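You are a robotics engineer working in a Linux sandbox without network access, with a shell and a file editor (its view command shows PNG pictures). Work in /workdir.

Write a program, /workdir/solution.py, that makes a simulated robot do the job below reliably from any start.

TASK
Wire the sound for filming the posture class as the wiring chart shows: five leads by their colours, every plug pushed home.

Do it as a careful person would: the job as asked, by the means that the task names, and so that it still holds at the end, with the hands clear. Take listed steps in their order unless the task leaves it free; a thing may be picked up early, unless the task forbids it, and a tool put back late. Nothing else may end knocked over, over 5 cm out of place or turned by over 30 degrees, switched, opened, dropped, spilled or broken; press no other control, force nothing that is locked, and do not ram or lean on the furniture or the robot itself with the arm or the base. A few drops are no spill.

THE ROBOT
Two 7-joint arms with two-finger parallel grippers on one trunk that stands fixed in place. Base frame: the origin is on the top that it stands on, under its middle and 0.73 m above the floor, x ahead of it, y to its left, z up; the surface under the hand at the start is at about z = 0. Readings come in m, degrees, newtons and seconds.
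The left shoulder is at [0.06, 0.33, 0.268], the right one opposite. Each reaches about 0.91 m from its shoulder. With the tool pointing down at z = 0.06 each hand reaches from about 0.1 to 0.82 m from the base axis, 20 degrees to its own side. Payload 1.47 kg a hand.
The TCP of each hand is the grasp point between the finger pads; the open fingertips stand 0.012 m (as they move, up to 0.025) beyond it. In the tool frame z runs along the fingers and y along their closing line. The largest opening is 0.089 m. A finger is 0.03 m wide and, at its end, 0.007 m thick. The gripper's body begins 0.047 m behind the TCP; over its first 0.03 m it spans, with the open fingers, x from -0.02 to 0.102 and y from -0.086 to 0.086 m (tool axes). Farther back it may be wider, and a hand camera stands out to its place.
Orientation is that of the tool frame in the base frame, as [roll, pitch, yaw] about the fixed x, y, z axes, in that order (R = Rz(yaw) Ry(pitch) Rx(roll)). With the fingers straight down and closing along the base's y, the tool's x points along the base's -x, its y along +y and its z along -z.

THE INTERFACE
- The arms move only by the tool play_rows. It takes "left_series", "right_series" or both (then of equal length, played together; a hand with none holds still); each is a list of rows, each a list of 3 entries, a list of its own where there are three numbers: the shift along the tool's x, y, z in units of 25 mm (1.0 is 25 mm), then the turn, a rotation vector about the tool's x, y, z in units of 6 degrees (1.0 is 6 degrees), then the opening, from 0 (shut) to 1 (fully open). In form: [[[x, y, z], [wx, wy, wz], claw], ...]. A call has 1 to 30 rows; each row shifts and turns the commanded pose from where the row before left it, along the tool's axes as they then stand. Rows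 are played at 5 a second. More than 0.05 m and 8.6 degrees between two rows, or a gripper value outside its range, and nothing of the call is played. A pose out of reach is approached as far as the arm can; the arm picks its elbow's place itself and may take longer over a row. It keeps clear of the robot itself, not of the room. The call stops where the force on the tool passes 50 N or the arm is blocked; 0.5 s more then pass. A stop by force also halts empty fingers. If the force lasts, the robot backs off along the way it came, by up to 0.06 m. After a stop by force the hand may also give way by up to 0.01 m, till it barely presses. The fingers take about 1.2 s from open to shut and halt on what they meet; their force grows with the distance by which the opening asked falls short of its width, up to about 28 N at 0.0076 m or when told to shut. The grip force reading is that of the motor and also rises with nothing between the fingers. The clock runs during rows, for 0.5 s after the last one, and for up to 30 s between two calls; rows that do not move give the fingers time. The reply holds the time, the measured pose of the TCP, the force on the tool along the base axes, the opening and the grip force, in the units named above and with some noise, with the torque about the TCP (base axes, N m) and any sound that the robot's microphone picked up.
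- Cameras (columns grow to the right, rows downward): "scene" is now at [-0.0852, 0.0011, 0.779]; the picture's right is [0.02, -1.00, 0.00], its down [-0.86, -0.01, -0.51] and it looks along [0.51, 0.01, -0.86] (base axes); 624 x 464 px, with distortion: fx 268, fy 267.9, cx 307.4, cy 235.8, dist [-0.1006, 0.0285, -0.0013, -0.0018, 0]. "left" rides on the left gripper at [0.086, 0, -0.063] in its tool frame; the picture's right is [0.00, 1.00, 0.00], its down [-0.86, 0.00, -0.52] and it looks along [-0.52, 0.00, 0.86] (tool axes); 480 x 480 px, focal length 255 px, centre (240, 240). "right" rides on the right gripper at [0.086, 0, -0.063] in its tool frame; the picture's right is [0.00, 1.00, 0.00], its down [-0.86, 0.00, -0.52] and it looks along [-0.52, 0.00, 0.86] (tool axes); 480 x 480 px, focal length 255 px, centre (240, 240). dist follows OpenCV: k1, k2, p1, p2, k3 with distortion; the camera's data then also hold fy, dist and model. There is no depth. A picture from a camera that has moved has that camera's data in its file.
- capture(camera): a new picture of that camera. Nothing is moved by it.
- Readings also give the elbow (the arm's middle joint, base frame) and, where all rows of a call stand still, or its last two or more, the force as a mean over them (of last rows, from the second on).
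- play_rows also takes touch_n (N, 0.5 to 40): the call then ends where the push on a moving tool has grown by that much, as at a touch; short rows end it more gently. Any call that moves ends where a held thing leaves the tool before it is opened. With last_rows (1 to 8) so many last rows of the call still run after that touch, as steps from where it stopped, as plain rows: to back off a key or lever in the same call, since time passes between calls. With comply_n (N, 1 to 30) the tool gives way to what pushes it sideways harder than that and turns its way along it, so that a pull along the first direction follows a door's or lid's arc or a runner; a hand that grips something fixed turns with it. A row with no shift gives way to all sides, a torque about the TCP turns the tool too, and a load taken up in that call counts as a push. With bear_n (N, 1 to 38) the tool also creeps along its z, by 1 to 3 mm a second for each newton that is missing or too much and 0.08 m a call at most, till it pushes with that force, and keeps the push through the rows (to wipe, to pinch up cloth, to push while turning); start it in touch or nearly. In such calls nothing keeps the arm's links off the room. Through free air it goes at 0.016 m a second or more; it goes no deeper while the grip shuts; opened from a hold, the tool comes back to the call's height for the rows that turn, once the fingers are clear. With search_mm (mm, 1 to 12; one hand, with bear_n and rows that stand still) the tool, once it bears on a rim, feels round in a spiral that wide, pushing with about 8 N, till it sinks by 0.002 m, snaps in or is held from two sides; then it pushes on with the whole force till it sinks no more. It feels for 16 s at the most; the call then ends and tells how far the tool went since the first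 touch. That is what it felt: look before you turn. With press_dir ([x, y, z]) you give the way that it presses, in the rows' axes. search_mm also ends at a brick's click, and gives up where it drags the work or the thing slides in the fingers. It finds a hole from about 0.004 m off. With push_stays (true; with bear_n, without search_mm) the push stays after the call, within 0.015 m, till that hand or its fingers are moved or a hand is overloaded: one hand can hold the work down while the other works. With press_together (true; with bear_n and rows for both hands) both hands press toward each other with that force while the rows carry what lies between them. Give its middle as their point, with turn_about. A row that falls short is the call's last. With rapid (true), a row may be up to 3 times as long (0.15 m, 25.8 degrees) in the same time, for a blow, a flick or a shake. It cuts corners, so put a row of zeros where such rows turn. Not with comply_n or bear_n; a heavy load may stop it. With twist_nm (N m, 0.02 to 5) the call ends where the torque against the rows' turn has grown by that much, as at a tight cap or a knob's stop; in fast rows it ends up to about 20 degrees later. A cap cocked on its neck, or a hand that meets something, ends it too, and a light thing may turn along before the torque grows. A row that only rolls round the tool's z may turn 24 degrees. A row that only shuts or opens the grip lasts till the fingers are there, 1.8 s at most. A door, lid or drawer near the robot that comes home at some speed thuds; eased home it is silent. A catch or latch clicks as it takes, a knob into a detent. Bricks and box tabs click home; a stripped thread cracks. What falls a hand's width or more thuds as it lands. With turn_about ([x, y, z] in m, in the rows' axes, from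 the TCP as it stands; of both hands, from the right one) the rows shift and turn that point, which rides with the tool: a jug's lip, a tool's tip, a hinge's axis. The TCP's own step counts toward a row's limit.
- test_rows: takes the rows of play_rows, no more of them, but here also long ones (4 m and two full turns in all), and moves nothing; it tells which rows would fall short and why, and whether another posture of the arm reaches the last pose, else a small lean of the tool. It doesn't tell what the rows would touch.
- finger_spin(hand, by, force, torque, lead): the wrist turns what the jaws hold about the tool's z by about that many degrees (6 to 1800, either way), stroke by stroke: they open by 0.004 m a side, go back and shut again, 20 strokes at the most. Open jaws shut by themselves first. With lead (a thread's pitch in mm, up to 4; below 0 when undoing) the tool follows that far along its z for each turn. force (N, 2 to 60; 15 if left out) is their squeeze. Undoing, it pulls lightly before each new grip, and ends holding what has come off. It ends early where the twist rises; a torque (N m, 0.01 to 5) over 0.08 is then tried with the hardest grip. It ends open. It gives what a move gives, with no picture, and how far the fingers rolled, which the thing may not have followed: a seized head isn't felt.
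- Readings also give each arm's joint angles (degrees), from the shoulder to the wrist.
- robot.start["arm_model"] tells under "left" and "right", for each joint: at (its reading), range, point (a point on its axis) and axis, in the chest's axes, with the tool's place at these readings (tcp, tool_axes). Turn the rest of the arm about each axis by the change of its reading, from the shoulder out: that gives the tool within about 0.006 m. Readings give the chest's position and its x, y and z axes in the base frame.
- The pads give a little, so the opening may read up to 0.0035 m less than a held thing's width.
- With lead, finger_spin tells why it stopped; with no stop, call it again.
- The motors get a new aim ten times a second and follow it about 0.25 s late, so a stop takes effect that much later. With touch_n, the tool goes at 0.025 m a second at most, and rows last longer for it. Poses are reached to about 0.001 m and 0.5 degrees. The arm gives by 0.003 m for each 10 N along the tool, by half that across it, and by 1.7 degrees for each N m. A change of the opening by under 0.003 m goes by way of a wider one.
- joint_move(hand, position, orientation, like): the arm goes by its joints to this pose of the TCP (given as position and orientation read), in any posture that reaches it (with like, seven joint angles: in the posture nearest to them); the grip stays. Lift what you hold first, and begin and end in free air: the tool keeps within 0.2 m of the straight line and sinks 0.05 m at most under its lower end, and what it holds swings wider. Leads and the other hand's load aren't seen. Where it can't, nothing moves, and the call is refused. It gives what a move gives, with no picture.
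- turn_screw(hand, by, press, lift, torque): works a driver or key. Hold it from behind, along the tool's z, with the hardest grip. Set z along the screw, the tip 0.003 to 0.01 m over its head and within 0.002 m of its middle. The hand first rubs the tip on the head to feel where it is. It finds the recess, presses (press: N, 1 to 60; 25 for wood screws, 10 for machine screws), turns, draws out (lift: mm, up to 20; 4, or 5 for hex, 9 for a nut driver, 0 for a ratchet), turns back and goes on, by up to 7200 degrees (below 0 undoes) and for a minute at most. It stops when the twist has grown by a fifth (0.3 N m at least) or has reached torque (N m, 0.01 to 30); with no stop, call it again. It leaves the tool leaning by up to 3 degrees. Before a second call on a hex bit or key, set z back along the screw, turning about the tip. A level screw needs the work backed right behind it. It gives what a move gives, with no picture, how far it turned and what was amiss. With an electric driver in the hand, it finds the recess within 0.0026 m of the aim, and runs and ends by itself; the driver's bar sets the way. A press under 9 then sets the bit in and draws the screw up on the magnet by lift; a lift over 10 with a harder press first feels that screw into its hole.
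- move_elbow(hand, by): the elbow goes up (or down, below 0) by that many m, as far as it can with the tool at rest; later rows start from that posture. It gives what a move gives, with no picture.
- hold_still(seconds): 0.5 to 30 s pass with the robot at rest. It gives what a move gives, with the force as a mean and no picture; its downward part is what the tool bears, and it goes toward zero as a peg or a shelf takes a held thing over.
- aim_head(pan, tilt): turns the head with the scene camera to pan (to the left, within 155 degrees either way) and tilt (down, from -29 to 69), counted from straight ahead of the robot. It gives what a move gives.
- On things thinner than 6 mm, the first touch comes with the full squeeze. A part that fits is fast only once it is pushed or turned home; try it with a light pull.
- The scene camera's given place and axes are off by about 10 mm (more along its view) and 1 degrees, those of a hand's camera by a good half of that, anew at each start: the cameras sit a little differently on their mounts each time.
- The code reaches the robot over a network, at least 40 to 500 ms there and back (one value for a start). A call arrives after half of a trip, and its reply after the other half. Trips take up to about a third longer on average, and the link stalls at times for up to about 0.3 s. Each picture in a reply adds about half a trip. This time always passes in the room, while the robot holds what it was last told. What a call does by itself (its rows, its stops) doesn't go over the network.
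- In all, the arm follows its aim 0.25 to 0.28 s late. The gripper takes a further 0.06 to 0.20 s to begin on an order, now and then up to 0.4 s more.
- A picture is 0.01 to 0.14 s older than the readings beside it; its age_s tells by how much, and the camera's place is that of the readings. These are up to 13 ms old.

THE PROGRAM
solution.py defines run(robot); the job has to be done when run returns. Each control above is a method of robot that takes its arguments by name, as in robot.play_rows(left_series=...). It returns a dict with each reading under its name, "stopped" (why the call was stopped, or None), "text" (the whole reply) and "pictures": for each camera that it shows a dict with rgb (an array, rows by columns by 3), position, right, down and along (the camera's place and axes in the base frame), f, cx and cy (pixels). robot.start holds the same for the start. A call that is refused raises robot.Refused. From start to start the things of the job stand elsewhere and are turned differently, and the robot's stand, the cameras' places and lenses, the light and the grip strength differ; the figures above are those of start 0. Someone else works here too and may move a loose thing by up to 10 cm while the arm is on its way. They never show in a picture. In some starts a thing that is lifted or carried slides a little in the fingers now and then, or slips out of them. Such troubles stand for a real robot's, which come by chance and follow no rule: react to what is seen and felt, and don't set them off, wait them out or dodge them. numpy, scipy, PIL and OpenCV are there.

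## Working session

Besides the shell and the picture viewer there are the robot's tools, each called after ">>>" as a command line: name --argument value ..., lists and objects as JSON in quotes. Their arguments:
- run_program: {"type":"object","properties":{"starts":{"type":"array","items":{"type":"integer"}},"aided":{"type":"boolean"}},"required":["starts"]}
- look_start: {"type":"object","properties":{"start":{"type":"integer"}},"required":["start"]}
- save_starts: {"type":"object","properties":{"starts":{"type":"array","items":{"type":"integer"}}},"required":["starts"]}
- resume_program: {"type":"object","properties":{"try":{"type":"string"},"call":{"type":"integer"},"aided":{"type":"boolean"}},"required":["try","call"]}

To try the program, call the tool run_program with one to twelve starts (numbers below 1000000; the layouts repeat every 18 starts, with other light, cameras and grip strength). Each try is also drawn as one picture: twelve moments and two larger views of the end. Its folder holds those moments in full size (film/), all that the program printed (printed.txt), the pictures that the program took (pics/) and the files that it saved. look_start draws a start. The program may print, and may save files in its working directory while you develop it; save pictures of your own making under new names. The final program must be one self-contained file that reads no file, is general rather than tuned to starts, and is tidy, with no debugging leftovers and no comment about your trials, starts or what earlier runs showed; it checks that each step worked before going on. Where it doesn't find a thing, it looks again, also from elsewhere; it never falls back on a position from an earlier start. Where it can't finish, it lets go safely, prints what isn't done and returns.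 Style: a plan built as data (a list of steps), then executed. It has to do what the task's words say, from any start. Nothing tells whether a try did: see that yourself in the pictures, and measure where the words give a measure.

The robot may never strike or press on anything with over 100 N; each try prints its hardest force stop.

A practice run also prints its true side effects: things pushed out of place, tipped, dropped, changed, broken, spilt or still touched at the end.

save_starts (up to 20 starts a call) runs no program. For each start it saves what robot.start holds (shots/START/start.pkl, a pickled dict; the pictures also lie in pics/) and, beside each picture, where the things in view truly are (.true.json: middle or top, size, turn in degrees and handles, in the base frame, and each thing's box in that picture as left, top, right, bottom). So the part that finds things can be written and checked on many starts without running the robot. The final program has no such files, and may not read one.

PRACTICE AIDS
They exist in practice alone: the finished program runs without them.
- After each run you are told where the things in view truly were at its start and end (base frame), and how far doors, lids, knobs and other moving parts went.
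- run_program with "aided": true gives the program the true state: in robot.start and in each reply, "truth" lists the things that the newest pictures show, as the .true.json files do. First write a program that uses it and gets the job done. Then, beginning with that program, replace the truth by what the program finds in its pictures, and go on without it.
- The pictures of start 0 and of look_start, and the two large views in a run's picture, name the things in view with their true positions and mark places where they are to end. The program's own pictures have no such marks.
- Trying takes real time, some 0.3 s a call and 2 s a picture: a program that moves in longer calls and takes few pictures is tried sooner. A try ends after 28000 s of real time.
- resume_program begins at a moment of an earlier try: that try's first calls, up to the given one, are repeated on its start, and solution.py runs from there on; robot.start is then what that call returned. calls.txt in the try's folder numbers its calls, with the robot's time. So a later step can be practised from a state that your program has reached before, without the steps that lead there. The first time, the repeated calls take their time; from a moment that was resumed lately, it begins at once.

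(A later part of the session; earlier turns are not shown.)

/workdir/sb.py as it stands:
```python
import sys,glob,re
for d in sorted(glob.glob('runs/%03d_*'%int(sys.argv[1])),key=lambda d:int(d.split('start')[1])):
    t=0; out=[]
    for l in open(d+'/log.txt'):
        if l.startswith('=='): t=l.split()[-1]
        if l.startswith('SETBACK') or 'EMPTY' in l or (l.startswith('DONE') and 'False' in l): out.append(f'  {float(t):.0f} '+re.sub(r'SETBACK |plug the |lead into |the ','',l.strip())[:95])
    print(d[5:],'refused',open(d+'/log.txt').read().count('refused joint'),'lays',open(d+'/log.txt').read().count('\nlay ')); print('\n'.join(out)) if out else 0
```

>>> run_program --starts '[25,27,28,29,33,35]' --aided true

```text
start 25: the program ran to its end; ended at 2424 s after 1197 calls; force stops 0; side effects: none; picture: runs/039_start25/film.png
truly, at the start (base frame, m): red lead middle [0.316, 0.053, 0.004]; red plug middle [0.338, 0.354, 0.007], turned -3.0 degrees; red plug middle [0.296, -0.247, 0.007], turned 176.0 degrees; yellow lead middle [0.245, 0.069, 0.003]; yellow plug middle [0.298, 0.301, 0.006], turned -3.0 degrees; yellow plug middle [0.187, -0.162, 0.006], turned -5.0 degrees; green lead middle [0.35, -0.154, 0.003]; green plug middle [0.338, 0.07, 0.006], turned 7.0 degrees; green plug middle [0.361, -0.377, 0.006], turned 178.0 degrees; blue lead middle [0.251, -0.114, 0.003]; blue plug middle [0.28, 0.097, 0.006], turned 178.0 degrees; blue plug middle [0.187, -0.316, 0.006], turned -21.0 degrees; purple lead middle [0.325, -0.088, 0.003]; purple plug middle [0.335, 0.178, 0.007], turned 179.0 degrees; purple plug middle [0.321, -0.354, 0.007], turned 0.0 degrees; music player middle [0.438, 0.04, 0.054], turned -93.0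 degrees
truly, at the end (base frame, m): red lead middle [0.293, 0.033, 0.015]; red plug middle [0.472, 0.103, 0.01], turned -80.0 degrees; red plug middle [0.308, -0.159, 0.008], turned 2.0 degrees; yellow lead middle [0.291, 0.058, 0.055]; yellow plug middle [0.412, 0.132, 0.05], turned 68.0 degrees; yellow plug middle [0.267, -0.018, 0.069], turned 74.0 degrees; green lead middle [0.305, 0.031, 0.067]; green plug middle [0.394, 0.059, 0.047], turned 0.0 degrees; green plug middle [0.22, -0.08, 0.061], turned 140.0 degrees; blue lead middle [0.303, -0.204, 0.058]; blue plug middle [0.174, -0.14, 0.062], turned -42.0 degrees; blue plug middle [0.417, -0.275, 0.042], turned 157.0 degrees; purple lead middle [0.462, -0.272, 0.054]; purple plug middle [0.312, -0.218, 0.013], turned 104.0 degrees; purple plug middle [0.417, -0.379, 0.074], turned 124.0 degrees; barrel roller middle [0.27, -0.685, 0.026], turned -180.0 degrees
Setback in the step 'plug the green lead into MUSIC OUT': the green plug could not be taken so that it fits MUSIC OUT.
Setback in the step 'plug the purple lead into SPKR': the purple lead is caught on something.
Setback in the step 'plug the purple lead into SPKR': the fingers shut to 2 mm on the plug in SPKR.
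Setback in the step 'plug the purple lead into SPKR': the purple plug has not snapped into SPKR.
Setback in the step 'plug the purple lead into SPKR': the purple plug has not snapped into SPKR.
Setback in the step 'plug the red lead into MIC OUT': no hand can get at the red lead's end.
Setback in the step 'plug the red lead into MIC OUT': no hand can get at the red lead's end.
Setback in the step 'plug the red lead into MIC OUT': the red lead is caught on something.
Setback in the step 'plug the red lead into MIC OUT': the red lead is caught on something.
Setback in the step 'plug the red lead into MIC': the hand met something over the red plug.
Not done: no plug is home in MIC OUT, MIC, SPKR.

start 27: the program ran to its end; ended at 1627 s after 815 calls; force stops 0; side effects: none; picture: runs/039_start27/film.png
truly, at the start (base frame, m): red lead middle [0.213, -0.086, 0.003]; red plug middle [0.237, 0.216, 0.007], turned -4.0 degrees; red plug middle [0.188, -0.386, 0.007], turned 174.0 degrees; yellow lead middle [0.171, 0.095, 0.003]; yellow plug middle [0.217, 0.33, 0.006], turned 7.0 degrees; yellow plug middle [0.124, -0.139, 0.006], turned -2.0 degrees; green lead middle [0.302, -0.142, 0.005]; green plug middle [0.25, 0.059, 0.006], turned 26.0 degrees; green plug middle [0.306, -0.362, 0.006], turned -173.0 degrees; blue lead middle [0.178, -0.065, 0.003]; blue plug middle [0.193, 0.148, 0.006], turned 174.0 degrees; blue plug middle [0.165, -0.279, 0.006], turned -1.0 degrees; purple lead middle [0.286, 0.0, 0.003]; purple plug middle [0.276, 0.265, 0.007], turned -178.0 degrees; purple plug middle [0.27, -0.262, 0.008], turned -26.0 degrees; video camera middle [0.405, -0.22, 0.058], turned -88.0 degrees
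truly, at the end (base frame, m): red lead middle [0.377, 0.094, 0.114]; red plug middle [0.409, 0.302, 0.046], turned 51.0 degrees; red plug middle [0.365, -0.022, 0.052], turned 60.0 degrees; yellow lead middle [0.435, 0.094, 0.132]; yellow plug middle [0.371, 0.2, 0.05], turned 49.0 degrees; yellow plug middle [0.365, 0.016, 0.06], turned 99.0 degrees; green lead middle [0.328, 0.026, 0.064]; green plug middle [0.383, 0.099, 0.044], turned 8.0 degrees; green plug middle [0.365, -0.06, 0.06], turned -2.0 degrees; blue lead middle [0.424, -0.159, 0.139]; blue plug middle [0.365, -0.136, 0.06], turned 48.0 degrees; blue plug middle [0.374, -0.221, 0.042], turned 150.0 degrees; purple lead middle [0.386, -0.203, 0.093]; purple plug middle [0.365, -0.098, 0.052], turned -171.0 degrees; purple plug middle [0.423, -0.343, 0.074], turned 56.0 degrees; barrel roller middle [0.22, -0.635, 0.026], turned -180.0 degrees
truly, parts that move: light switch rocker turns from -7 (shut) to 7 (open) degrees: 7 at the start, 7 to 7 on the way, 7 at the end
Setback in the step 'plug the green lead into MUSIC OUT': the right arm has no clear way.
Setback in the step 'plug the green lead into MUSIC': no hand can get at the green lead's end.
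Setback in the step 'plug the green lead into MUSIC': no hand can get at the green lead's end.
Setback in the step 'plug the red lead into MIC OUT': the right arm has no clear way.
All ten plugs are home.

start 28: the program ran to its end; ended at 1950 s after 1067 calls; force stops 0; side effects: none; picture: runs/039_start28/film.png
truly, at the start (base frame, m): red lead middle [0.321, -0.073, 0.003]; red plug middle [0.286, 0.226, 0.007], turned 9.0 degrees; red plug middle [0.369, -0.37, 0.007], turned -172.0 degrees; yellow lead middle [0.17, 0.067, 0.003]; yellow plug middle [0.205, 0.298, 0.006], turned 19.0 degrees; yellow plug middle [0.049, -0.12, 0.006], turned -54.0 degrees; green lead middle [0.349, -0.003, 0.003]; green plug middle [0.333, 0.219, 0.006], turned -10.0 degrees; green plug middle [0.359, -0.224, 0.006], turned 171.0 degrees; blue lead middle [0.208, -0.068, 0.003]; blue plug middle [0.261, 0.139, 0.006], turned 165.0 degrees; blue plug middle [0.157, -0.276, 0.006], turned -12.0 degrees; purple lead middle [0.356, 0.065, 0.004]; purple plug middle [0.386, 0.326, 0.007], turned -4.0 degrees; purple plug middle [0.312, -0.196, 0.007], turned 178.0 degrees; music player middle [0.458, 0.105, 0.054], turned -82.0 degrees
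truly, at the end (base frame, m): red lead middle [0.455, 0.118, 0.093]; red plug middle [0.48, 0.301, 0.046], turned 36.0 degrees; red plug middle [0.42, -0.021, 0.052], turned 118.0 degrees; yellow lead middle [0.484, 0.084, 0.11]; yellow plug middle [0.421, 0.21, 0.05], turned 26.0 degrees; yellow plug middle [0.424, 0.017, 0.06], turned 104.0 degrees; green lead middle [0.425, -0.021, 0.083]; green plug middle [0.433, 0.102, 0.044], turned 8.0 degrees; green plug middle [0.417, -0.059, 0.06], turned 171.0 degrees; blue lead middle [0.381, -0.173, 0.096]; blue plug middle [0.409, -0.134, 0.06], turned -112.0 degrees; blue plug middle [0.415, -0.235, 0.042], turned -19.0 degrees; purple lead middle [0.425, -0.185, 0.086]; purple plug middle [0.413, -0.096, 0.052], turned 44.0 degrees; purple plug middle [0.436, -0.351, 0.074], turned -142.0 degrees; barrel roller middle [0.27, -0.635, 0.026], turned -180.0 degrees
All ten plugs are home.

start 29: the program ran to its end; ended at 1310 s after 824 calls; force stops 0; side effects: none; picture: runs/039_start29/film.png
truly, at the start (base frame, m): red lead middle [0.228, 0.021, 0.003]; red plug middle [0.21, 0.322, 0.007], turned -168.0 degrees; red plug middle [0.236, -0.28, 0.008], turned -179.0 degrees; yellow lead middle [0.14, -0.026, 0.003]; yellow plug middle [0.134, 0.213, 0.006], turned 4.0 degrees; yellow plug middle [0.148, -0.265, 0.006], turned -175.0 degrees; green lead middle [0.309, -0.057, 0.003]; green plug middle [0.294, 0.167, 0.006], turned 7.0 degrees; green plug middle [0.323, -0.28, 0.006], turned 180.0 degrees; blue lead middle [0.124, -0.033, 0.006]; blue plug middle [-0.009, 0.101, 0.006], turned 76.0 degrees; blue plug middle [0.157, -0.237, 0.006], turned -177.0 degrees; purple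 lead middle [0.267, 0.041, 0.003]; purple plug middle [0.262, 0.308, 0.007], turned -180.0 degrees; purple plug middle [0.273, -0.226, 0.007], turned 2.0 degrees; video camera middle [0.402, -0.188, 0.058], turned -94.0 degrees
truly, at the end (base frame, m): red lead middle [0.351, 0.173, 0.066]; red plug middle [0.348, 0.352, 0.046], turned -42.0 degrees; red plug middle [0.372, 0.035, 0.052], turned -179.0 degrees; yellow lead middle [0.389, 0.132, 0.081]; yellow plug middle [0.366, 0.255, 0.05], turned 67.0 degrees; yellow plug middle [0.372, 0.073, 0.06], turned 35.0 degrees; green lead middle [0.413, 0.072, 0.142]; green plug middle [0.355, 0.166, 0.044], turned 21.0 degrees; green plug middle [0.372, -0.003, 0.06], turned 104.0 degrees; blue lead middle [0.424, -0.103, 0.125]; blue plug middle [0.372, -0.079, 0.06], turned 163.0 degrees; blue plug middle [0.371, -0.186, 0.042], turned 19.0 degrees; purple lead middle [0.423, -0.134, 0.121]; purple plug middle [0.372, -0.041, 0.052], turned -28.0 degrees; purple plug middle [0.376, -0.295, 0.074], turned -140.0 degrees; barrel roller middle [0.22, -0.585, 0.026], turned -180.0 degrees
All ten plugs are home.

start 33: the program ran to its end; ended at 1354 s after 707 calls; force stops 0; side effects: none; picture: runs/039_start33/film.png
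truly, at the start (base frame, m): red lead middle [0.237, 0.04, 0.003]; red plug middle [0.237, 0.342, 0.007], turned 1.0 degrees; red plug middle [0.237, -0.262, 0.007], turned 179.0 degrees; yellow lead middle [0.183, 0.05, 0.003]; yellow plug middle [0.19, 0.288, 0.006], turned 12.0 degrees; yellow plug middle [0.175, -0.189, 0.006], turned 15.0 degrees; green lead middle [0.318, -0.037, 0.003]; green plug middle [0.311, 0.188, 0.006], turned 5.0 degrees; green plug middle [0.323, -0.26, 0.006], turned 178.0 degrees; blue lead middle [0.231, -0.129, 0.005]; blue plug middle [0.196, 0.07, 0.006], turned -163.0 degrees; blue plug middle [0.287, -0.331, 0.006], turned 7.0 degrees; purple lead middle [0.283, 0.039, 0.003]; purple plug middle [0.29, 0.306, 0.007], turned 178.0 degrees; purple plug middle [0.277, -0.227, 0.007], turned -2.0 degrees; video camera middle [0.403, -0.184, 0.058], turned -93.0 degrees
truly, at the end (base frame, m): red lead middle [0.384, 0.155, 0.086]; red plug middle [0.374, 0.342, 0.046], turned -46.0 degrees; red plug middle [0.363, 0.029, 0.052], turned 170.0 degrees; yellow lead middle [0.436, 0.136, 0.13]; yellow plug middle [0.379, 0.252, 0.05], turned 53.0 degrees; yellow plug middle [0.361, 0.067, 0.06], turned 117.0 degrees; green lead middle [0.416, 0.061, 0.137]; green plug middle [0.363, 0.16, 0.044], turned 35.0 degrees; green plug middle [0.366, -0.009, 0.06], turned 83.0 degrees; blue lead middle [0.426, -0.13, 0.14]; blue plug middle [0.37, -0.085, 0.06], turned 56.0 degrees; blue plug middle [0.372, -0.182, 0.042], turned 158.0 degrees; purple lead middle [0.396, -0.149, 0.101]; purple plug middle [0.367, -0.047, 0.052], turned -13.0 degrees; purple plug middle [0.402, -0.301, 0.074], turned -135.0 degrees; barrel roller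 middle [0.22, -0.585, 0.026], turned -180.0 degrees
truly, parts that move: room door lever turns from 0 (shut) to 40 (open) degrees: -0 at the start, -0 to -0 on the way, -0 at the end
Setback in the step 'plug the green lead into MUSIC OUT': the green plug is not where it was seen.
Setback in the step 'plug the green lead into MUSIC': the hand met something over the green plug.
All ten plugs are home.

start 35: the program ran to its end; ended at 1701 s after 922 calls; force stops 0; side effects: none; picture: runs/039_start35/film.png
truly, at the start (base frame, m): red lead middle [0.231, 0.066, 0.003]; red plug middle [0.268, 0.364, 0.007], turned -5.0 degrees; red plug middle [0.206, -0.23, 0.007], turned -169.0 degrees; yellow lead middle [0.178, 0.041, 0.003]; yellow plug middle [0.203, 0.275, 0.006], turned -179.0 degrees; yellow plug middle [0.157, -0.196, 0.006], turned -5.0 degrees; green lead middle [0.369, 0.08, 0.003]; green plug middle [0.378, 0.304, 0.006], turned 1.0 degrees; green plug middle [0.359, -0.143, 0.006], turned 174.0 degrees; blue lead middle [0.191, 0.054, 0.005]; blue plug middle [0.157, 0.261, 0.006], turned 176.0 degrees; blue plug middle [0.249, -0.151, 0.006], turned 12.0 degrees; purple lead middle [0.312, 0.126, 0.003]; purple plug middle [0.31, 0.393, 0.007], turned 180.0 degrees; purple plug middle [0.316, -0.141, 0.007], turned 2.0 degrees; clip microphone receiver middle [0.457, 0.291, 0.057], turned -93.0 degrees
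truly, at the end (base frame, m): red lead middle [0.425, 0.213, 0.082]; red plug middle [0.479, 0.394, 0.046], turned 21.0 degrees; red plug middle [0.416, 0.082, 0.052], turned 81.0 degrees; yellow lead middle [0.384, 0.245, 0.058]; yellow plug middle [0.431, 0.293, 0.05], turned 28.0 degrees; yellow plug middle [0.418, 0.12, 0.06], turned -99.0 degrees; green lead middle [0.463, 0.119, 0.156]; green plug middle [0.433, 0.202, 0.044], turned 15.0 degrees; green plug middle [0.414, 0.044, 0.06], turned 164.0 degrees; blue lead middle [0.411, -0.019, 0.109]; blue plug middle [0.41, -0.032, 0.06], turned 91.0 degrees; blue plug middle [0.424, -0.134, 0.042], turned 158.0 degrees; purple lead middle [0.465, -0.073, 0.123]; purple plug middle [0.412, 0.006, 0.052], turned 69.0 degrees; purple plug middle [0.41, -0.235, 0.074], turned 157.0 degrees; barrel roller middle [0.27, -0.535, 0.026], turned -180.0 degrees
truly, parts that move: light switch rocker turns from -7 (shut) to 7 (open) degrees: 7 at the start, 7 to 7 on the way, 7 at the end
Setback in the step 'plug the red lead into MIC OUT': the left arm has no clear way.
All ten plugs are home.
```

```bash
cd /workdir && python3 sb.py 39 && grep -n -E "MOVED|THUD|STOP|SNAG|^==|SETBACK|survey|overlay" runs/039_start25/log.txt | cut -c1-170 | head -120
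```

```text
039_start25 refused 2 lays 12
  314 green MUSIC OUT green plug could not be taken so that it fits MUSIC OUT
  1480 purple SPKR purple lead is caught on something
  1586 DONE SPKR False TRUE [ 3.2 -6. -14.9] tilt 1
  1586 purple SPKR fingers shut to 2 mm on plug in SPKR
  1586 purple SPKR purple plug has not snapped into SPKR
  1586 purple SPKR purple plug has not snapped into SPKR
  1853 red MIC OUT no hand can get at red lead's end
  1926 red MIC OUT no hand can get at red lead's end
  1995 red MIC OUT red lead is caught on something
  2097 red MIC OUT red lead is caught on something
  2206 red MIC hand met something over red plug
039_start27 refused 3 lays 5
  119 green MUSIC OUT right arm has no clear way
  276 green MUSIC no hand can get at green lead's end
  361 green MUSIC no hand can get at green lead's end
  1368 red MIC OUT right arm has no clear way
039_start28 refused 0 lays 7
  1740 DONE MIC False TRUE [0.1 0.4 2. ] tilt 1
039_start29 refused 4 lays 3
039_start33 refused 4 lays 3
  78 green MUSIC OUT green plug is not where it was seen
  236 green MUSIC hand met something over green plug
039_start35 refused 1 lays 3
  1015 red MIC OUT left arm has no clear way
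10:survey {}
11:overlay []
12:== green MUSIC OUT t 116.4
16:== green MUSIC OUT t 164.6
20:== green MUSIC OUT t 252.6
27:== green MUSIC OUT t 313.8
33:SETBACK plug the green lead into MUSIC OUT the green plug could not be taken so that it fits MUSIC OUT
34:== green MUSIC OUT t 375.4
62:== green MUSIC t 518.0
84:== blue CAM IN t 619.1
106:== blue CAM t 714.8
130:== yellow CLIP OUT t 866.1
157:== yellow CLIP t 997.8
164:== yellow CLIP t 1053.0
171:== yellow CLIP t 1113.4
201:== purple SPKR IN t 1274.3
205:survey {'MIC OUT': array([-0., 0., -0.]), 'SPKR': array([-1., -1., 0.]), 'MIC': array([-1., -1., 0.]), 'SPKR IN': array([ 0., 0., -1.])}
227:== purple SPKR t 1480.1
234:MOVED sound mixer t 1574.8 total [-13. 5. 0.] 8.0
235:SETBACK plug the purple lead into SPKR the purple lead is caught on something
237:MOVED sound mixer t 1577.6 total [-19. -2. 0.] 12.0
239:MOVED sound mixer t 1585.9 total [-32. -16. 5.] 23.0
240:== purple SPKR t 1585.9
241:MOVED sound mixer t 1623.1 total [ 7. 54. 50.] -31.0
242:MOVED clip microphone receiver t 1628.7 total [ -8. -11. 0.] 15.0
244:MOVED music player t 1657.0 total [21. -5. 11.] 10.0
247:survey {'MIC OUT': array([-0., -0., 0.])}
277:SETBACK plug the purple lead into SPKR the fingers shut to 2 mm on the plug in SPKR
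278:MOVED sound mixer t 1814.2 total [11. 56. 43.] -33.0
279:MOVED sound mixer t 1816.2 total [-15. 25. 33.] -41.0
280:MOVED sound mixer t 1820.6 total [-128. -35. 116.] 29.0
281:MOVED sound mixer t 1822.8 total [-219. -73. 1.] -41.0
282:THUD 1822.8
283:SETBACK plug the purple lead into SPKR the purple plug has not snapped into SPKR
284:SETBACK plug the purple lead into SPKR the purple plug has not snapped into SPKR
285:== red MIC OUT t 1852.8
286:MOVED music player t 1882.0 total [21. 9. 1.] 29.0
289:SETBACK plug the red lead into MIC OUT no hand can get at the red lead's end
290:== red MIC OUT t 1926.3
293:SETBACK plug the red lead into MIC OUT no hand can get at the red lead's end
294:== red MIC OUT t 1995.0
298:MOVED sound mixer t 2078.8 total [-219. -61. 1.] -39.0
300:SETBACK plug the red lead into MIC OUT the red lead is caught on something
302:MOVED sound mixer t 2090.3 total [-201. -14. 1.] -42.0
303:MOVED music player t 2096.7 total [-6. 20. 10.] 3.0
304:== red MIC OUT t 2096.7
305:MOVED sound mixer t 2113.9 total [-201. 5. 1.] -41.0
306:MOVED music player t 2125.2 total [-18. 18. 2.] 3.0
312:MOVED sound mixer t 2182.2 total [-206. 8. 12.] -43.0
314:MOVED sound mixer t 2197.1 total [-211. 26. 9.] -30.0
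315:SETBACK plug the red lead into MIC OUT the red lead is caught on something
317:MOVED sound mixer t 2199.8 total [-201. 13. 1.] -37.0
319:== red MIC t 2206.4
323:survey {'MIC OUT': array([ 0., -0., -0.])}
329:SETBACK plug the red lead into MIC the hand met something over the red plug
330:overlay [('green', 'yellow', 11), ('yellow', 'red', 5), ('yellow', 'green', 8)]
331:overlay [('green', 'yellow', 11), ('yellow', 'red', 5), ('yellow', 'green', 8)]
332:overlay [('green', 'yellow', 11), ('yellow', 'red', 5), ('yellow', 'green', 8)]
```

View /workdir/runs/039_start25/film.png

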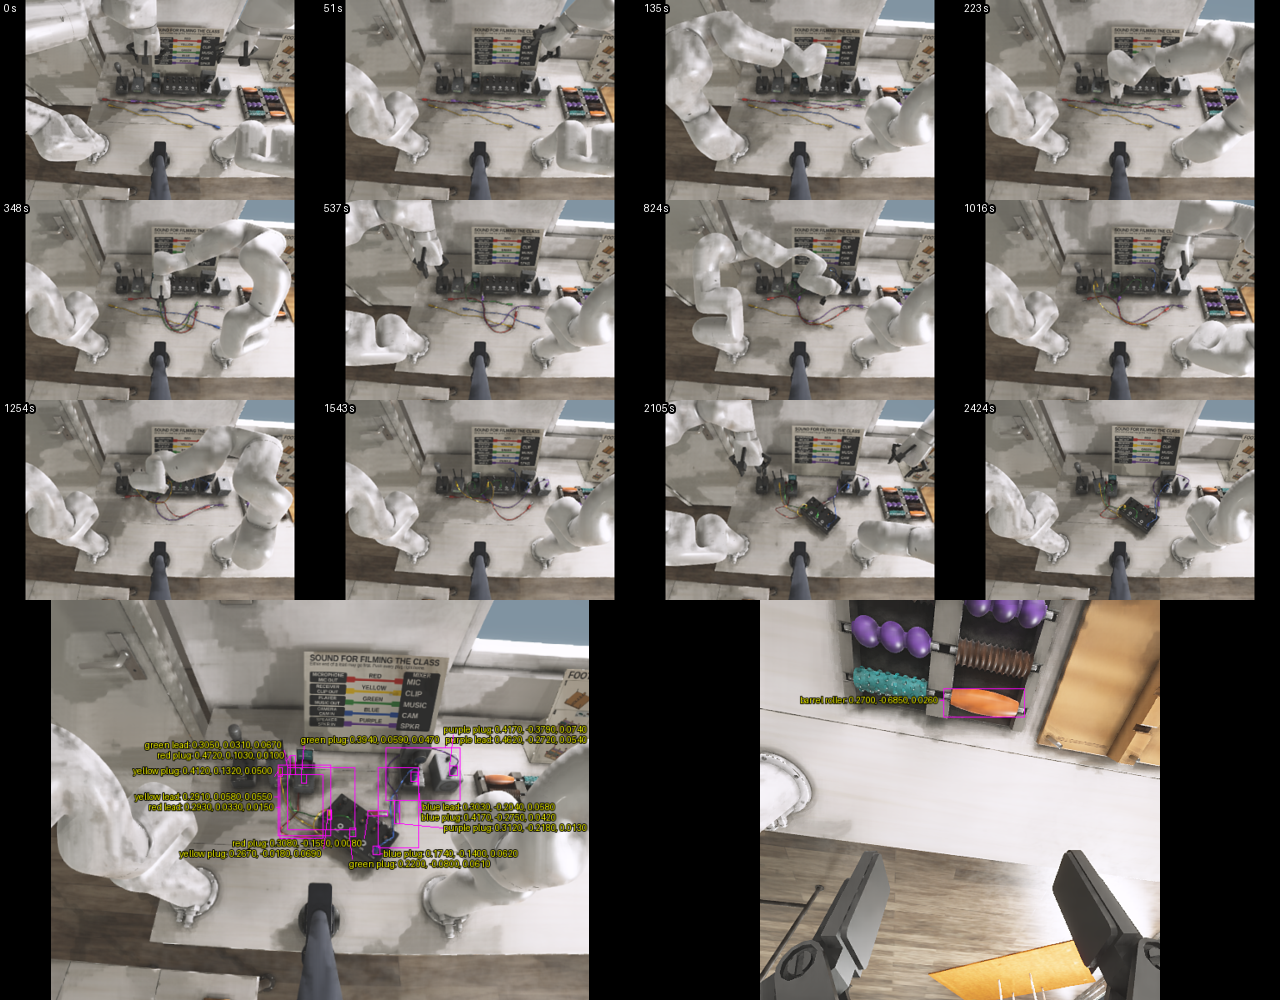

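```bash
cd /workdir && sed -n '12,40p;157,176p;201,284p' runs/039_start25/log.txt | cut -c1-190; ls -la --time-style=full-iso runs/039_*/log.txt runs/039_*/film.png | cut -c30-; cat pv.py lg.py
```

```text
== green MUSIC OUT t 116.4
move [0.339 0.085 0.006] 90 left G(137,180,0,0)C z1 None 5.2 [ 45. 11. 8. 124. -2. 46. -28.]
shut 0.0032 [ 0.1 -0.7 -0.5] TRUE [-0.7 -2.6 0. ] tilt 90
lay [0.297 0.175 0.006] 90
== green MUSIC OUT t 164.6
move [0.354 0.168 0.006] 60 right G(148,0,0,0)C z1 None 15.4 [ 32. 3. 23. 134. -1. 43. -31.]
shut 0.0035 [ 0.5 0.3 -0.5] TRUE [-2.9 -2.2 1. ] tilt 87
lay [0.315 0.166 0.006] 35
== green MUSIC OUT t 252.6
move [0.327 0.145 0.006] 20 right G(33,0,50,0) None 6.9 [ 6. 30. 74. 135. -101. 64. 128.]
close 0.92 0.012 [-2. 4. -0.] TRUE [-0.3 1. 2. ] tilt 82
then G(33,0,50,0) None 19.9 30
close 0.77 0.034 [ 0. -0. -0.] TRUE [-0.4 1.1 2. ] tilt 82
shut 0.0062 [ 0.5 -0.5 -0.4] TRUE [11.6 1.1 4. ] tilt 83
lay [0.352 0.002 0.006] 30
== green MUSIC OUT t 313.8
move [0.362 0.007 0.006] 0 right G(33,180,25,0) None 3.8 [ 22. 15. 23. 118. 13. 67. -142.]
close 0.98 0.013 [ 1. -1. -0.] TRUE [-2. -0.3 3. ] tilt 86
then G(58,180,30,0)C z1 None 6.3 5
shut 0.0028 [-0.3 0.1 -0.5] TRUE [-2. -0.3 3. ] tilt 86
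lay [ 0.319 -0.089 0.006] 2
SETBACK plug the green lead into MUSIC OUT the green plug could not be taken so that it fits MUSIC OUT
== green MUSIC OUT t 375.4
move [ 0.317 -0.097 0.006] -20 left G(22,12,50,0) 15 15.9 [ 3. 34. 81. 137. -96. 77. 134.]
close 0.94 0.011 [ 2. 3. -0.] TRUE [-1.2 -0.7 0. ] tilt 89
then G(22,12,50,0) 15 16.8 115
close 0.97 0.008 [ 0. 0. -0.] TRUE [-1.3 -0.9 0. ] tilt 89
shut 0.012 [-0.2 -0.3 0.8] TRUE [-0.3 1.1 0. ] tilt 89
before 15 [ 69. -8. -2. 144. -53. 53. -62.] F=[-0.2, 0.3, -0.3] gap=0.012 
== yellow CLIP t 997.8
move [ 0.188 -0.148 0.006] -100 right G(6,0,50,0) None 4.9 [ -11. 53. 86. 129. -38. 109. -151.]
close 0.87 0.005 [3. 3. 0.] TRUE [ 1.2 -0.7 -0. ] tilt 90
then G(6,0,50,0) None 7.1 3
close 0.88 0.005 [-0. -0. -0.] TRUE [ 1.2 -0.4 0. ] tilt 90
shut 0.012 [-0.8 0.3 0.9] TRUE [-0.8 -0.4 0. ] tilt 90
lay [ 0.285 -0.163 0.006] -123
== yellow CLIP t 1053.0
move [ 0.291 -0.174 0.006] -90 right G(14,0,50,0) None 4.0 [ 91. 12. -34. 131. -20. 83. 155.]
close 0.84 0.006 [-1. 3. 0.] TRUE [ 0.8 -1.3 -0. ] tilt 90
then G(6,0,50,0) None 4.9 11
close 0.84 0.004 [-0. -0. -0.] TRUE [ 1. -1.2 0. ] tilt 90
shut 0.0121 [0.4 0.3 0. ] TRUE [-0. -1.2 0. ] tilt 90
lay [ 0.331 -0.085 0.006] -94
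== yellow CLIP t 1113.4
move [ 0.337 -0.09 0.006] -70 right G(22,0,50,0) -45 12.8 [ 88. 21. -25. 119. -27. 80. 146.]
close 0.89 0.011 [-3. -0. -0.] TRUE [ 1.6 -0.3 0. ] tilt 90
then G(22,6,50,0) -45 15.8 30
close 0.95 0.01 [-0. 0. -0.] TRUE [ 1.6 -0.3 0. ] tilt 90
shut 0.012 [-0.3 0.7 0.8] TRUE [ 0.6 -1.3 0. ] tilt 90
== purple SPKR IN t 1274.3
stand (0.33, 0.25, 0.34)
merits [0.83 0.59 0.45 0.45 0.45 0.69 0.94 0.73 0.92 0.77]
merits [0.84 0.59 0.45 0.45 0.89 0.7 0.93 0.75 0.93 0.77]
survey {'MIC OUT': array([-0., 0., -0.]), 'SPKR': array([-1., -1., 0.]), 'MIC': array([-1., -1., 0.]), 'SPKR IN': array([ 0., 0., -1.])}
move [ 0.323 -0.37 0.008] -90 right G(22,0,50,0) 45 11.3 [ 25. -9. 6. 155. -43. 72. 149.]
close 0.96 0.005 [ 0. -0. -0.] TRUE [ 0.5 -0.4 0.5] tilt 90
then G(22,0,50,0) 45 11.1 2
close 0.93 0.009 [-0. -0. -0.] TRUE [ 0.6 -0.3 0.5] tilt 90
shut 0.0149 [ 0.3 0.5 -0.4] TRUE [ 0.6 -0.3 -0.5] tilt 90
before 45 [ -9. -33. -36. 161. 29. 47. 74.] F=[-0.7, -0.6, 0.3] gap=0.0149 
cover {}
hover slid 0.0 side 0.4 ring [-0.2 1.9 0. ] TRUE [ 0.1 -0.8 -0.4] tilt 1 F=[-0.5, 0.1, 0.1] gap=0.0149 
 tap [ 0. 0. -0.5] [ 0. -0.3 -2.5] 0.78 F=[0.1, -0.5, -0.8] gap=0.0149 the force on t
 try [ 0.3 -0.5 -9. ] F=[0.6, 0.6, 0.6] gap=0.0149 
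 push [-0.3 -0.2 19.3] F=[-1.1, 2.3, 2.8] gap=0.0149 
 push [ 0.1 -1. 16.6] F=[-1.8, 1.7, 2.7] gap=0.0149 
 push [-0.5 -0.8 14.5] F=[0.8, -0.6, 1.9] gap=0.0149 
 push [-0.3 -0.6 11.9] F=[0.1, -0.6, 6.8] gap=0.0149 
 push [-0.1 -0.8 10.8] F=[-1.4, 0.1, 10.4] gap=0.0149 
 push [ 0.7 -0.1 7.8] F=[0.9, 0.3, 8.9] gap=0.0149 
 push [ 0.2 -0.1 4.5] F=[0.4, 0.2, 8.8] gap=0.0149 
 push [0.2 0. 1.9] F=[0.8, 0.0, 9.4] gap=0.0149 
 push [ 0.4 -0.2 -0. ] F=[-2.0, 1.9, 12.9] gap=0.0149 heard: snap 
 push [ 0.6 -0.4 -0.1] F=[-1.7, 2.8, 17.4] gap=0.0149 
DONE SPKR IN True TRUE [ 0.5 -0.3 -0.2] tilt 0
== purple SPKR t 1480.1
move [ 0.388 -0.007 0.008] 30 left G(33,0,50,0) None 8.5 [ 91. 18. -21. 124. -50. 62. 134.]
close 0.85 0.043 [-7. -1. -0.] TRUE [3.4 3. 0.5] tilt 84
then G(33,0,50,0) None 9.4 5
close 0.86 0.049 [-0. 1. -0.] TRUE [3.5 2.4 0.5] tilt 84
shut 0.0059 [0.3 0.9 0.3] TRUE [6.5 1.4 0.5] tilt 90
lay [ 0.28 -0.025 0.008] 30
MOVED sound mixer t 1574.8 total [-13. 5. 0.] 8.0
SETBACK plug the purple lead into SPKR the purple lead is caught on something
lay [ 0.354 -0.152 0.008] -20
MOVED sound mixer t 1577.6 total [-19. -2. 0.] 12.0
recover: no place
MOVED sound mixer t 1585.9 total [-32. -16. 5.] 23.0
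== purple SPKR t 1585.9
MOVED sound mixer t 1623.1 total [ 7. 54. 50.] -31.0
MOVED clip microphone receiver t 1628.7 total [ -8. -11. 0.] 15.0
stand (0.33, 0.25, 0.34)
MOVED music player t 1657.0 total [21. -5. 11.] 10.0
merits [0.86 0.62 0.45 0.45 0.45 0.45 0.45 0.45 0.45 0.45]
merits [0.86 0.6 0.45 0.45 0.45 0.45 0.45 0.45 0.45 0.45]
survey {'MIC OUT': array([-0., -0., 0.])}
move [0.254 0.027 0.008] 120 left G(22,0,50,0) -15 10.4 [ 15. 54. 60. 90. -28. 112. -154.]
close 0.91 0.024 [ 0. -1. -0.] TRUE [-0.3 -1.2 0.5] tilt 90
then G(22,0,50,0) -15 10.5 3
close 0.91 0.016 [-0. 0. -0.] TRUE [-0.2 -1.2 0.5] tilt 90
shut 0.0146 [ 0.1 -0.3 0.1] TRUE [ 0.8 -0.2 -0.5] tilt 90
refused joint_move it found no way there; nothing moved [-37. -22. 100. 134. -32. 19. -97.] [array([ -10., 13., 79., 111., -28., 68., -126.]), array([-67., -20., 2., 125., 0., 76., -76.])] l
split helped
before -15 [-36. -22. 100. 134. -32. 19. -97.] F=[-0.3, 0.3, -0.5] gap=0.0146 
cover {}
hover slid -6.6 side 1.2 ring None TRUE [ 0. 0.1 -6.2] tilt 1 F=[0.3, -0.3, -0.2] gap=0.0146 
cover {}
hover slid -2.4 side -0.0 ring None TRUE [-0.1 0. -7.5] tilt 1 F=[0.3, 1.0, 0.3] gap=0.0146 
 tap [ 0. 0. -0.5] [ 0.5 -1.7 -6.9] 0.62 F=[-0.3, 0.7, 0.2] gap=0.0146 
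 try [ 0.5 -1.6 -7.6] F=[0.4, -0.8, 1.1] gap=0.0146 
 push [-0.4 0.4 19. ] F=[0.4, -1.4, 1.7] gap=0.0146 
 push [-0.2 0.4 16. ] F=[-0.4, 0.9, 0.0] gap=0.0146 
 push [-0.2 0.2 13.6] F=[-0.5, -0.5, 1.0] gap=0.0146 
 push [-0.1 -0. 10.7] F=[0.5, -0.5, 3.5] gap=0.0146 
 push [ 0.7 -0.2 8. ] F=[0.8, -0.1, 3.2] gap=0.0146 
 push [ 0.4 -0.6 6.1] F=[3.4, -0.2, 3.1] gap=0.0146 
 push [ 0.8 -0.2 4.4] F=[2.0, -1.7, 7.0] gap=0.0146 
 push [ 1.4 -0.6 2.3] F=[2.4, 0.2, 8.0] gap=0.0146 
 push [ 0.6 -0.7 1.7] F=[3.5, -2.0, 10.3] gap=0.0146 
 push [ 0.8 -1.2 0.1] F=[3.1, -1.3, 11.0] gap=0.0146 
 push [ 0.3 -1.9 -0.6] F=[2.5, -2.6, 16.2] gap=0.0146 
 push [ 1.5 -2.5 -2.6] F=[3.1, -4.5, 17.0] gap=0.0146 
 push [ 1.9 -1.9 -5.6] F=[5.3, -2.9, 18.0] gap=0.0146 
 push [ 1.4 -2.8 -6.6] F=[2.6, -5.5, 20.2] gap=0.0146 
DONE SPKR False TRUE [ 3.2 -6. -14.9] tilt 1
SETBACK plug the purple lead into SPKR the fingers shut to 2 mm on the plug in SPKR
MOVED sound mixer t 1814.2 total [11. 56. 43.] -33.0
MOVED sound mixer t 1816.2 total [-15. 25. 33.] -41.0
MOVED sound mixer t 1820.6 total [-128. -35. 116.] 29.0
MOVED sound mixer t 1822.8 total [-219. -73. 1.] -41.0
THUD 1822.8
SETBACK plug the purple lead into SPKR the purple plug has not snapped into SPKR
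SETBACK plug the purple lead into SPKR the purple plug has not snapped into SPKR
432 1970-01-01 00:00:00.000000000 +0000 runs/039_start25/film.png
397 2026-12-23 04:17:41.616552330 +0000 runs/039_start25/log.txt
707 1970-01-01 00:00:00.000000000 +0000 runs/039_start27/film.png
892 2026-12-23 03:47:51.744486911 +0000 runs/039_start27/log.txt
540 1970-01-01 00:00:00.000000000 +0000 runs/039_start28/film.png
154 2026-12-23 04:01:35.276517011 +0000 runs/039_start28/log.txt
826 1970-01-01 00:00:00.000000000 +0000 runs/039_start29/film.png
596 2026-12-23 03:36:45.492462560 +0000 runs/039_start29/log.txt
223 1970-01-01 00:00:00.000000000 +0000 runs/039_start33/film.png
238 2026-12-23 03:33:37.616455694 +0000 runs/039_start33/log.txt
124 1970-01-01 00:00:00.000000000 +0000 runs/039_start35/film.png
043 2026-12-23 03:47:33.580486247 +0000 runs/039_start35/log.txt
# pv.py RUN cols size  start:time[:n][:o] ...   -> the n pictures from that time on (o = top-down ortho)
import sys,glob,cv2
from vu import *
def pictures(run,s):
    d='runs/%03d_start%s'%(int(run),s)
    ts=[(int(l.split()[0]),float(l.split()[1])) for l in open(d+'/calls.txt') if 'capture' in l]
    fs=[f for f in sorted(glob.glob(d+'/pics/*.png'),key=lambda f:int(f.split('/')[-1].split('_')[0])) if '/000_' not in f]
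    return list(zip(ts[-len(fs):],fs))
if __name__=='__main__':
  ims=[]; size=int(sys.argv[3])
  for a in sys.argv[4:]:
    a=a.split(':'); P=pictures(sys.argv[1],a[0]); n=int(a[2]) if len(a)>2 else 1
    sel=[p for p in P if p[0][1]>=float(a[1])][:n] if n>0 else [p for p in P if p[0][1]<=float(a[1])][n:]
    for (c,t),f in sel:
        im=cv2.imread(f)[:,:,::-1]
        if len(a)>3 and a[3]=='c': im=im[60:330,105:375]
        if len(a)>3 and a[3]=='h': im=im[170:440,105:375]
        im=cv2.resize((255*(im/255.)**.85).astype(np.uint8),(size,size),interpolation=cv2.INTER_AREA if size<len(im) else cv2.INTER_CUBIC).copy()
        cv2.putText(im,f'{a[0]} t{t:.0f} c{c} '+f.split('/')[-1][:-4],(3,14),0,0.5,(255,0,255),1); ims.append(im)
  save('a',tile(ims,int(sys.argv[2])))
# lg.py RUN start:time[:n] ... -> log of the attempt(s) beginning at that time
import sys,glob
for a in sys.argv[2:]:
    a=a.split(':'); t=float(a[1]); n=int(a[2]) if len(a)>2 else 1; k=0; print('---',a)
    for l in open('runs/%03d_start%s/log.txt'%(int(sys.argv[1]),a[0])):
        if l.startswith('==') and float(l.split()[-1])>=t-1: k+=1
        if 0<k<=n or (t==0 and k==0): print(l.rstrip()[:200])
```

```bash
cd /workdir && python3 pv.py 39 4 400 25:100:2 25:164:2 25:252:2 25:313:2 25:375:2 25:1480:4 25:1586:2 && awk '$2>1500 && $2<1630' runs/039_start25/calls.txt | cut -c1-150
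```

```text
756 1501.9 s joint_move
757 1502.3 s capture
758 1504.5 s joint_move
759 1506.5 s joint_move
760 1508.6 s joint_move
761 1511.0 s joint_move
762 1511.4 s capture
763 1513.4 s joint_move
764 1513.8 s capture
765 1516.3 s joint_move
766 1518.6 s joint_move
767 1521.6 s joint_move
768 1522.0 s capture
769 1524.7 s joint_move
770 1525.1 s capture
771 1527.5 s joint_move
772 1530.2 s joint_move
773 1533.4 s joint_move
774 1533.8 s capture
775 1535.8 s joint_move
776 1536.2 s capture
777 1540.0 s joint_move
778 1542.8 s joint_move
779 1545.3 s play_rows
780 1548.4 s joint_move
781 1551.3 s joint_move
782 1553.9 s joint_move
783 1554.3 s capture
784 1556.0 s play_rows
785 1556.4 s capture
786 1558.5 s play_rows
787 1562.2 s play_rows
788 1564.3 s play_rows
789 1566.1 s play_rows
790 1567.4 s play_rows
791 1574.8 s joint_move
792 1577.6 s joint_move
793 1581.1 s play_rows
794 1582.4 s play_rows
795 1584.0 s play_rows
796 1585.9 s play_rows
797 1589.1 s joint_move
798 1592.3 s joint_move
799 1594.4 s play_rows
800 1594.9 s capture
801 1598.1 s joint_move
802 1600.2 s joint_move
803 1600.7 s capture
804 1603.3 s joint_move
805 1603.7 s capture
806 1606.2 s joint_move
807 1609.2 s joint_move
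808 1609.6 s capture
809 1612.2 s joint_move
810 1614.6 s joint_move
811 1616.9 s joint_move
812 1619.0 s joint_move
813 1621.0 s joint_move
814 1623.1 s joint_move
815 1623.5 s capture
816 1626.1 s joint_move
817 1626.5 s capture
818 1628.7 s joint_move
```

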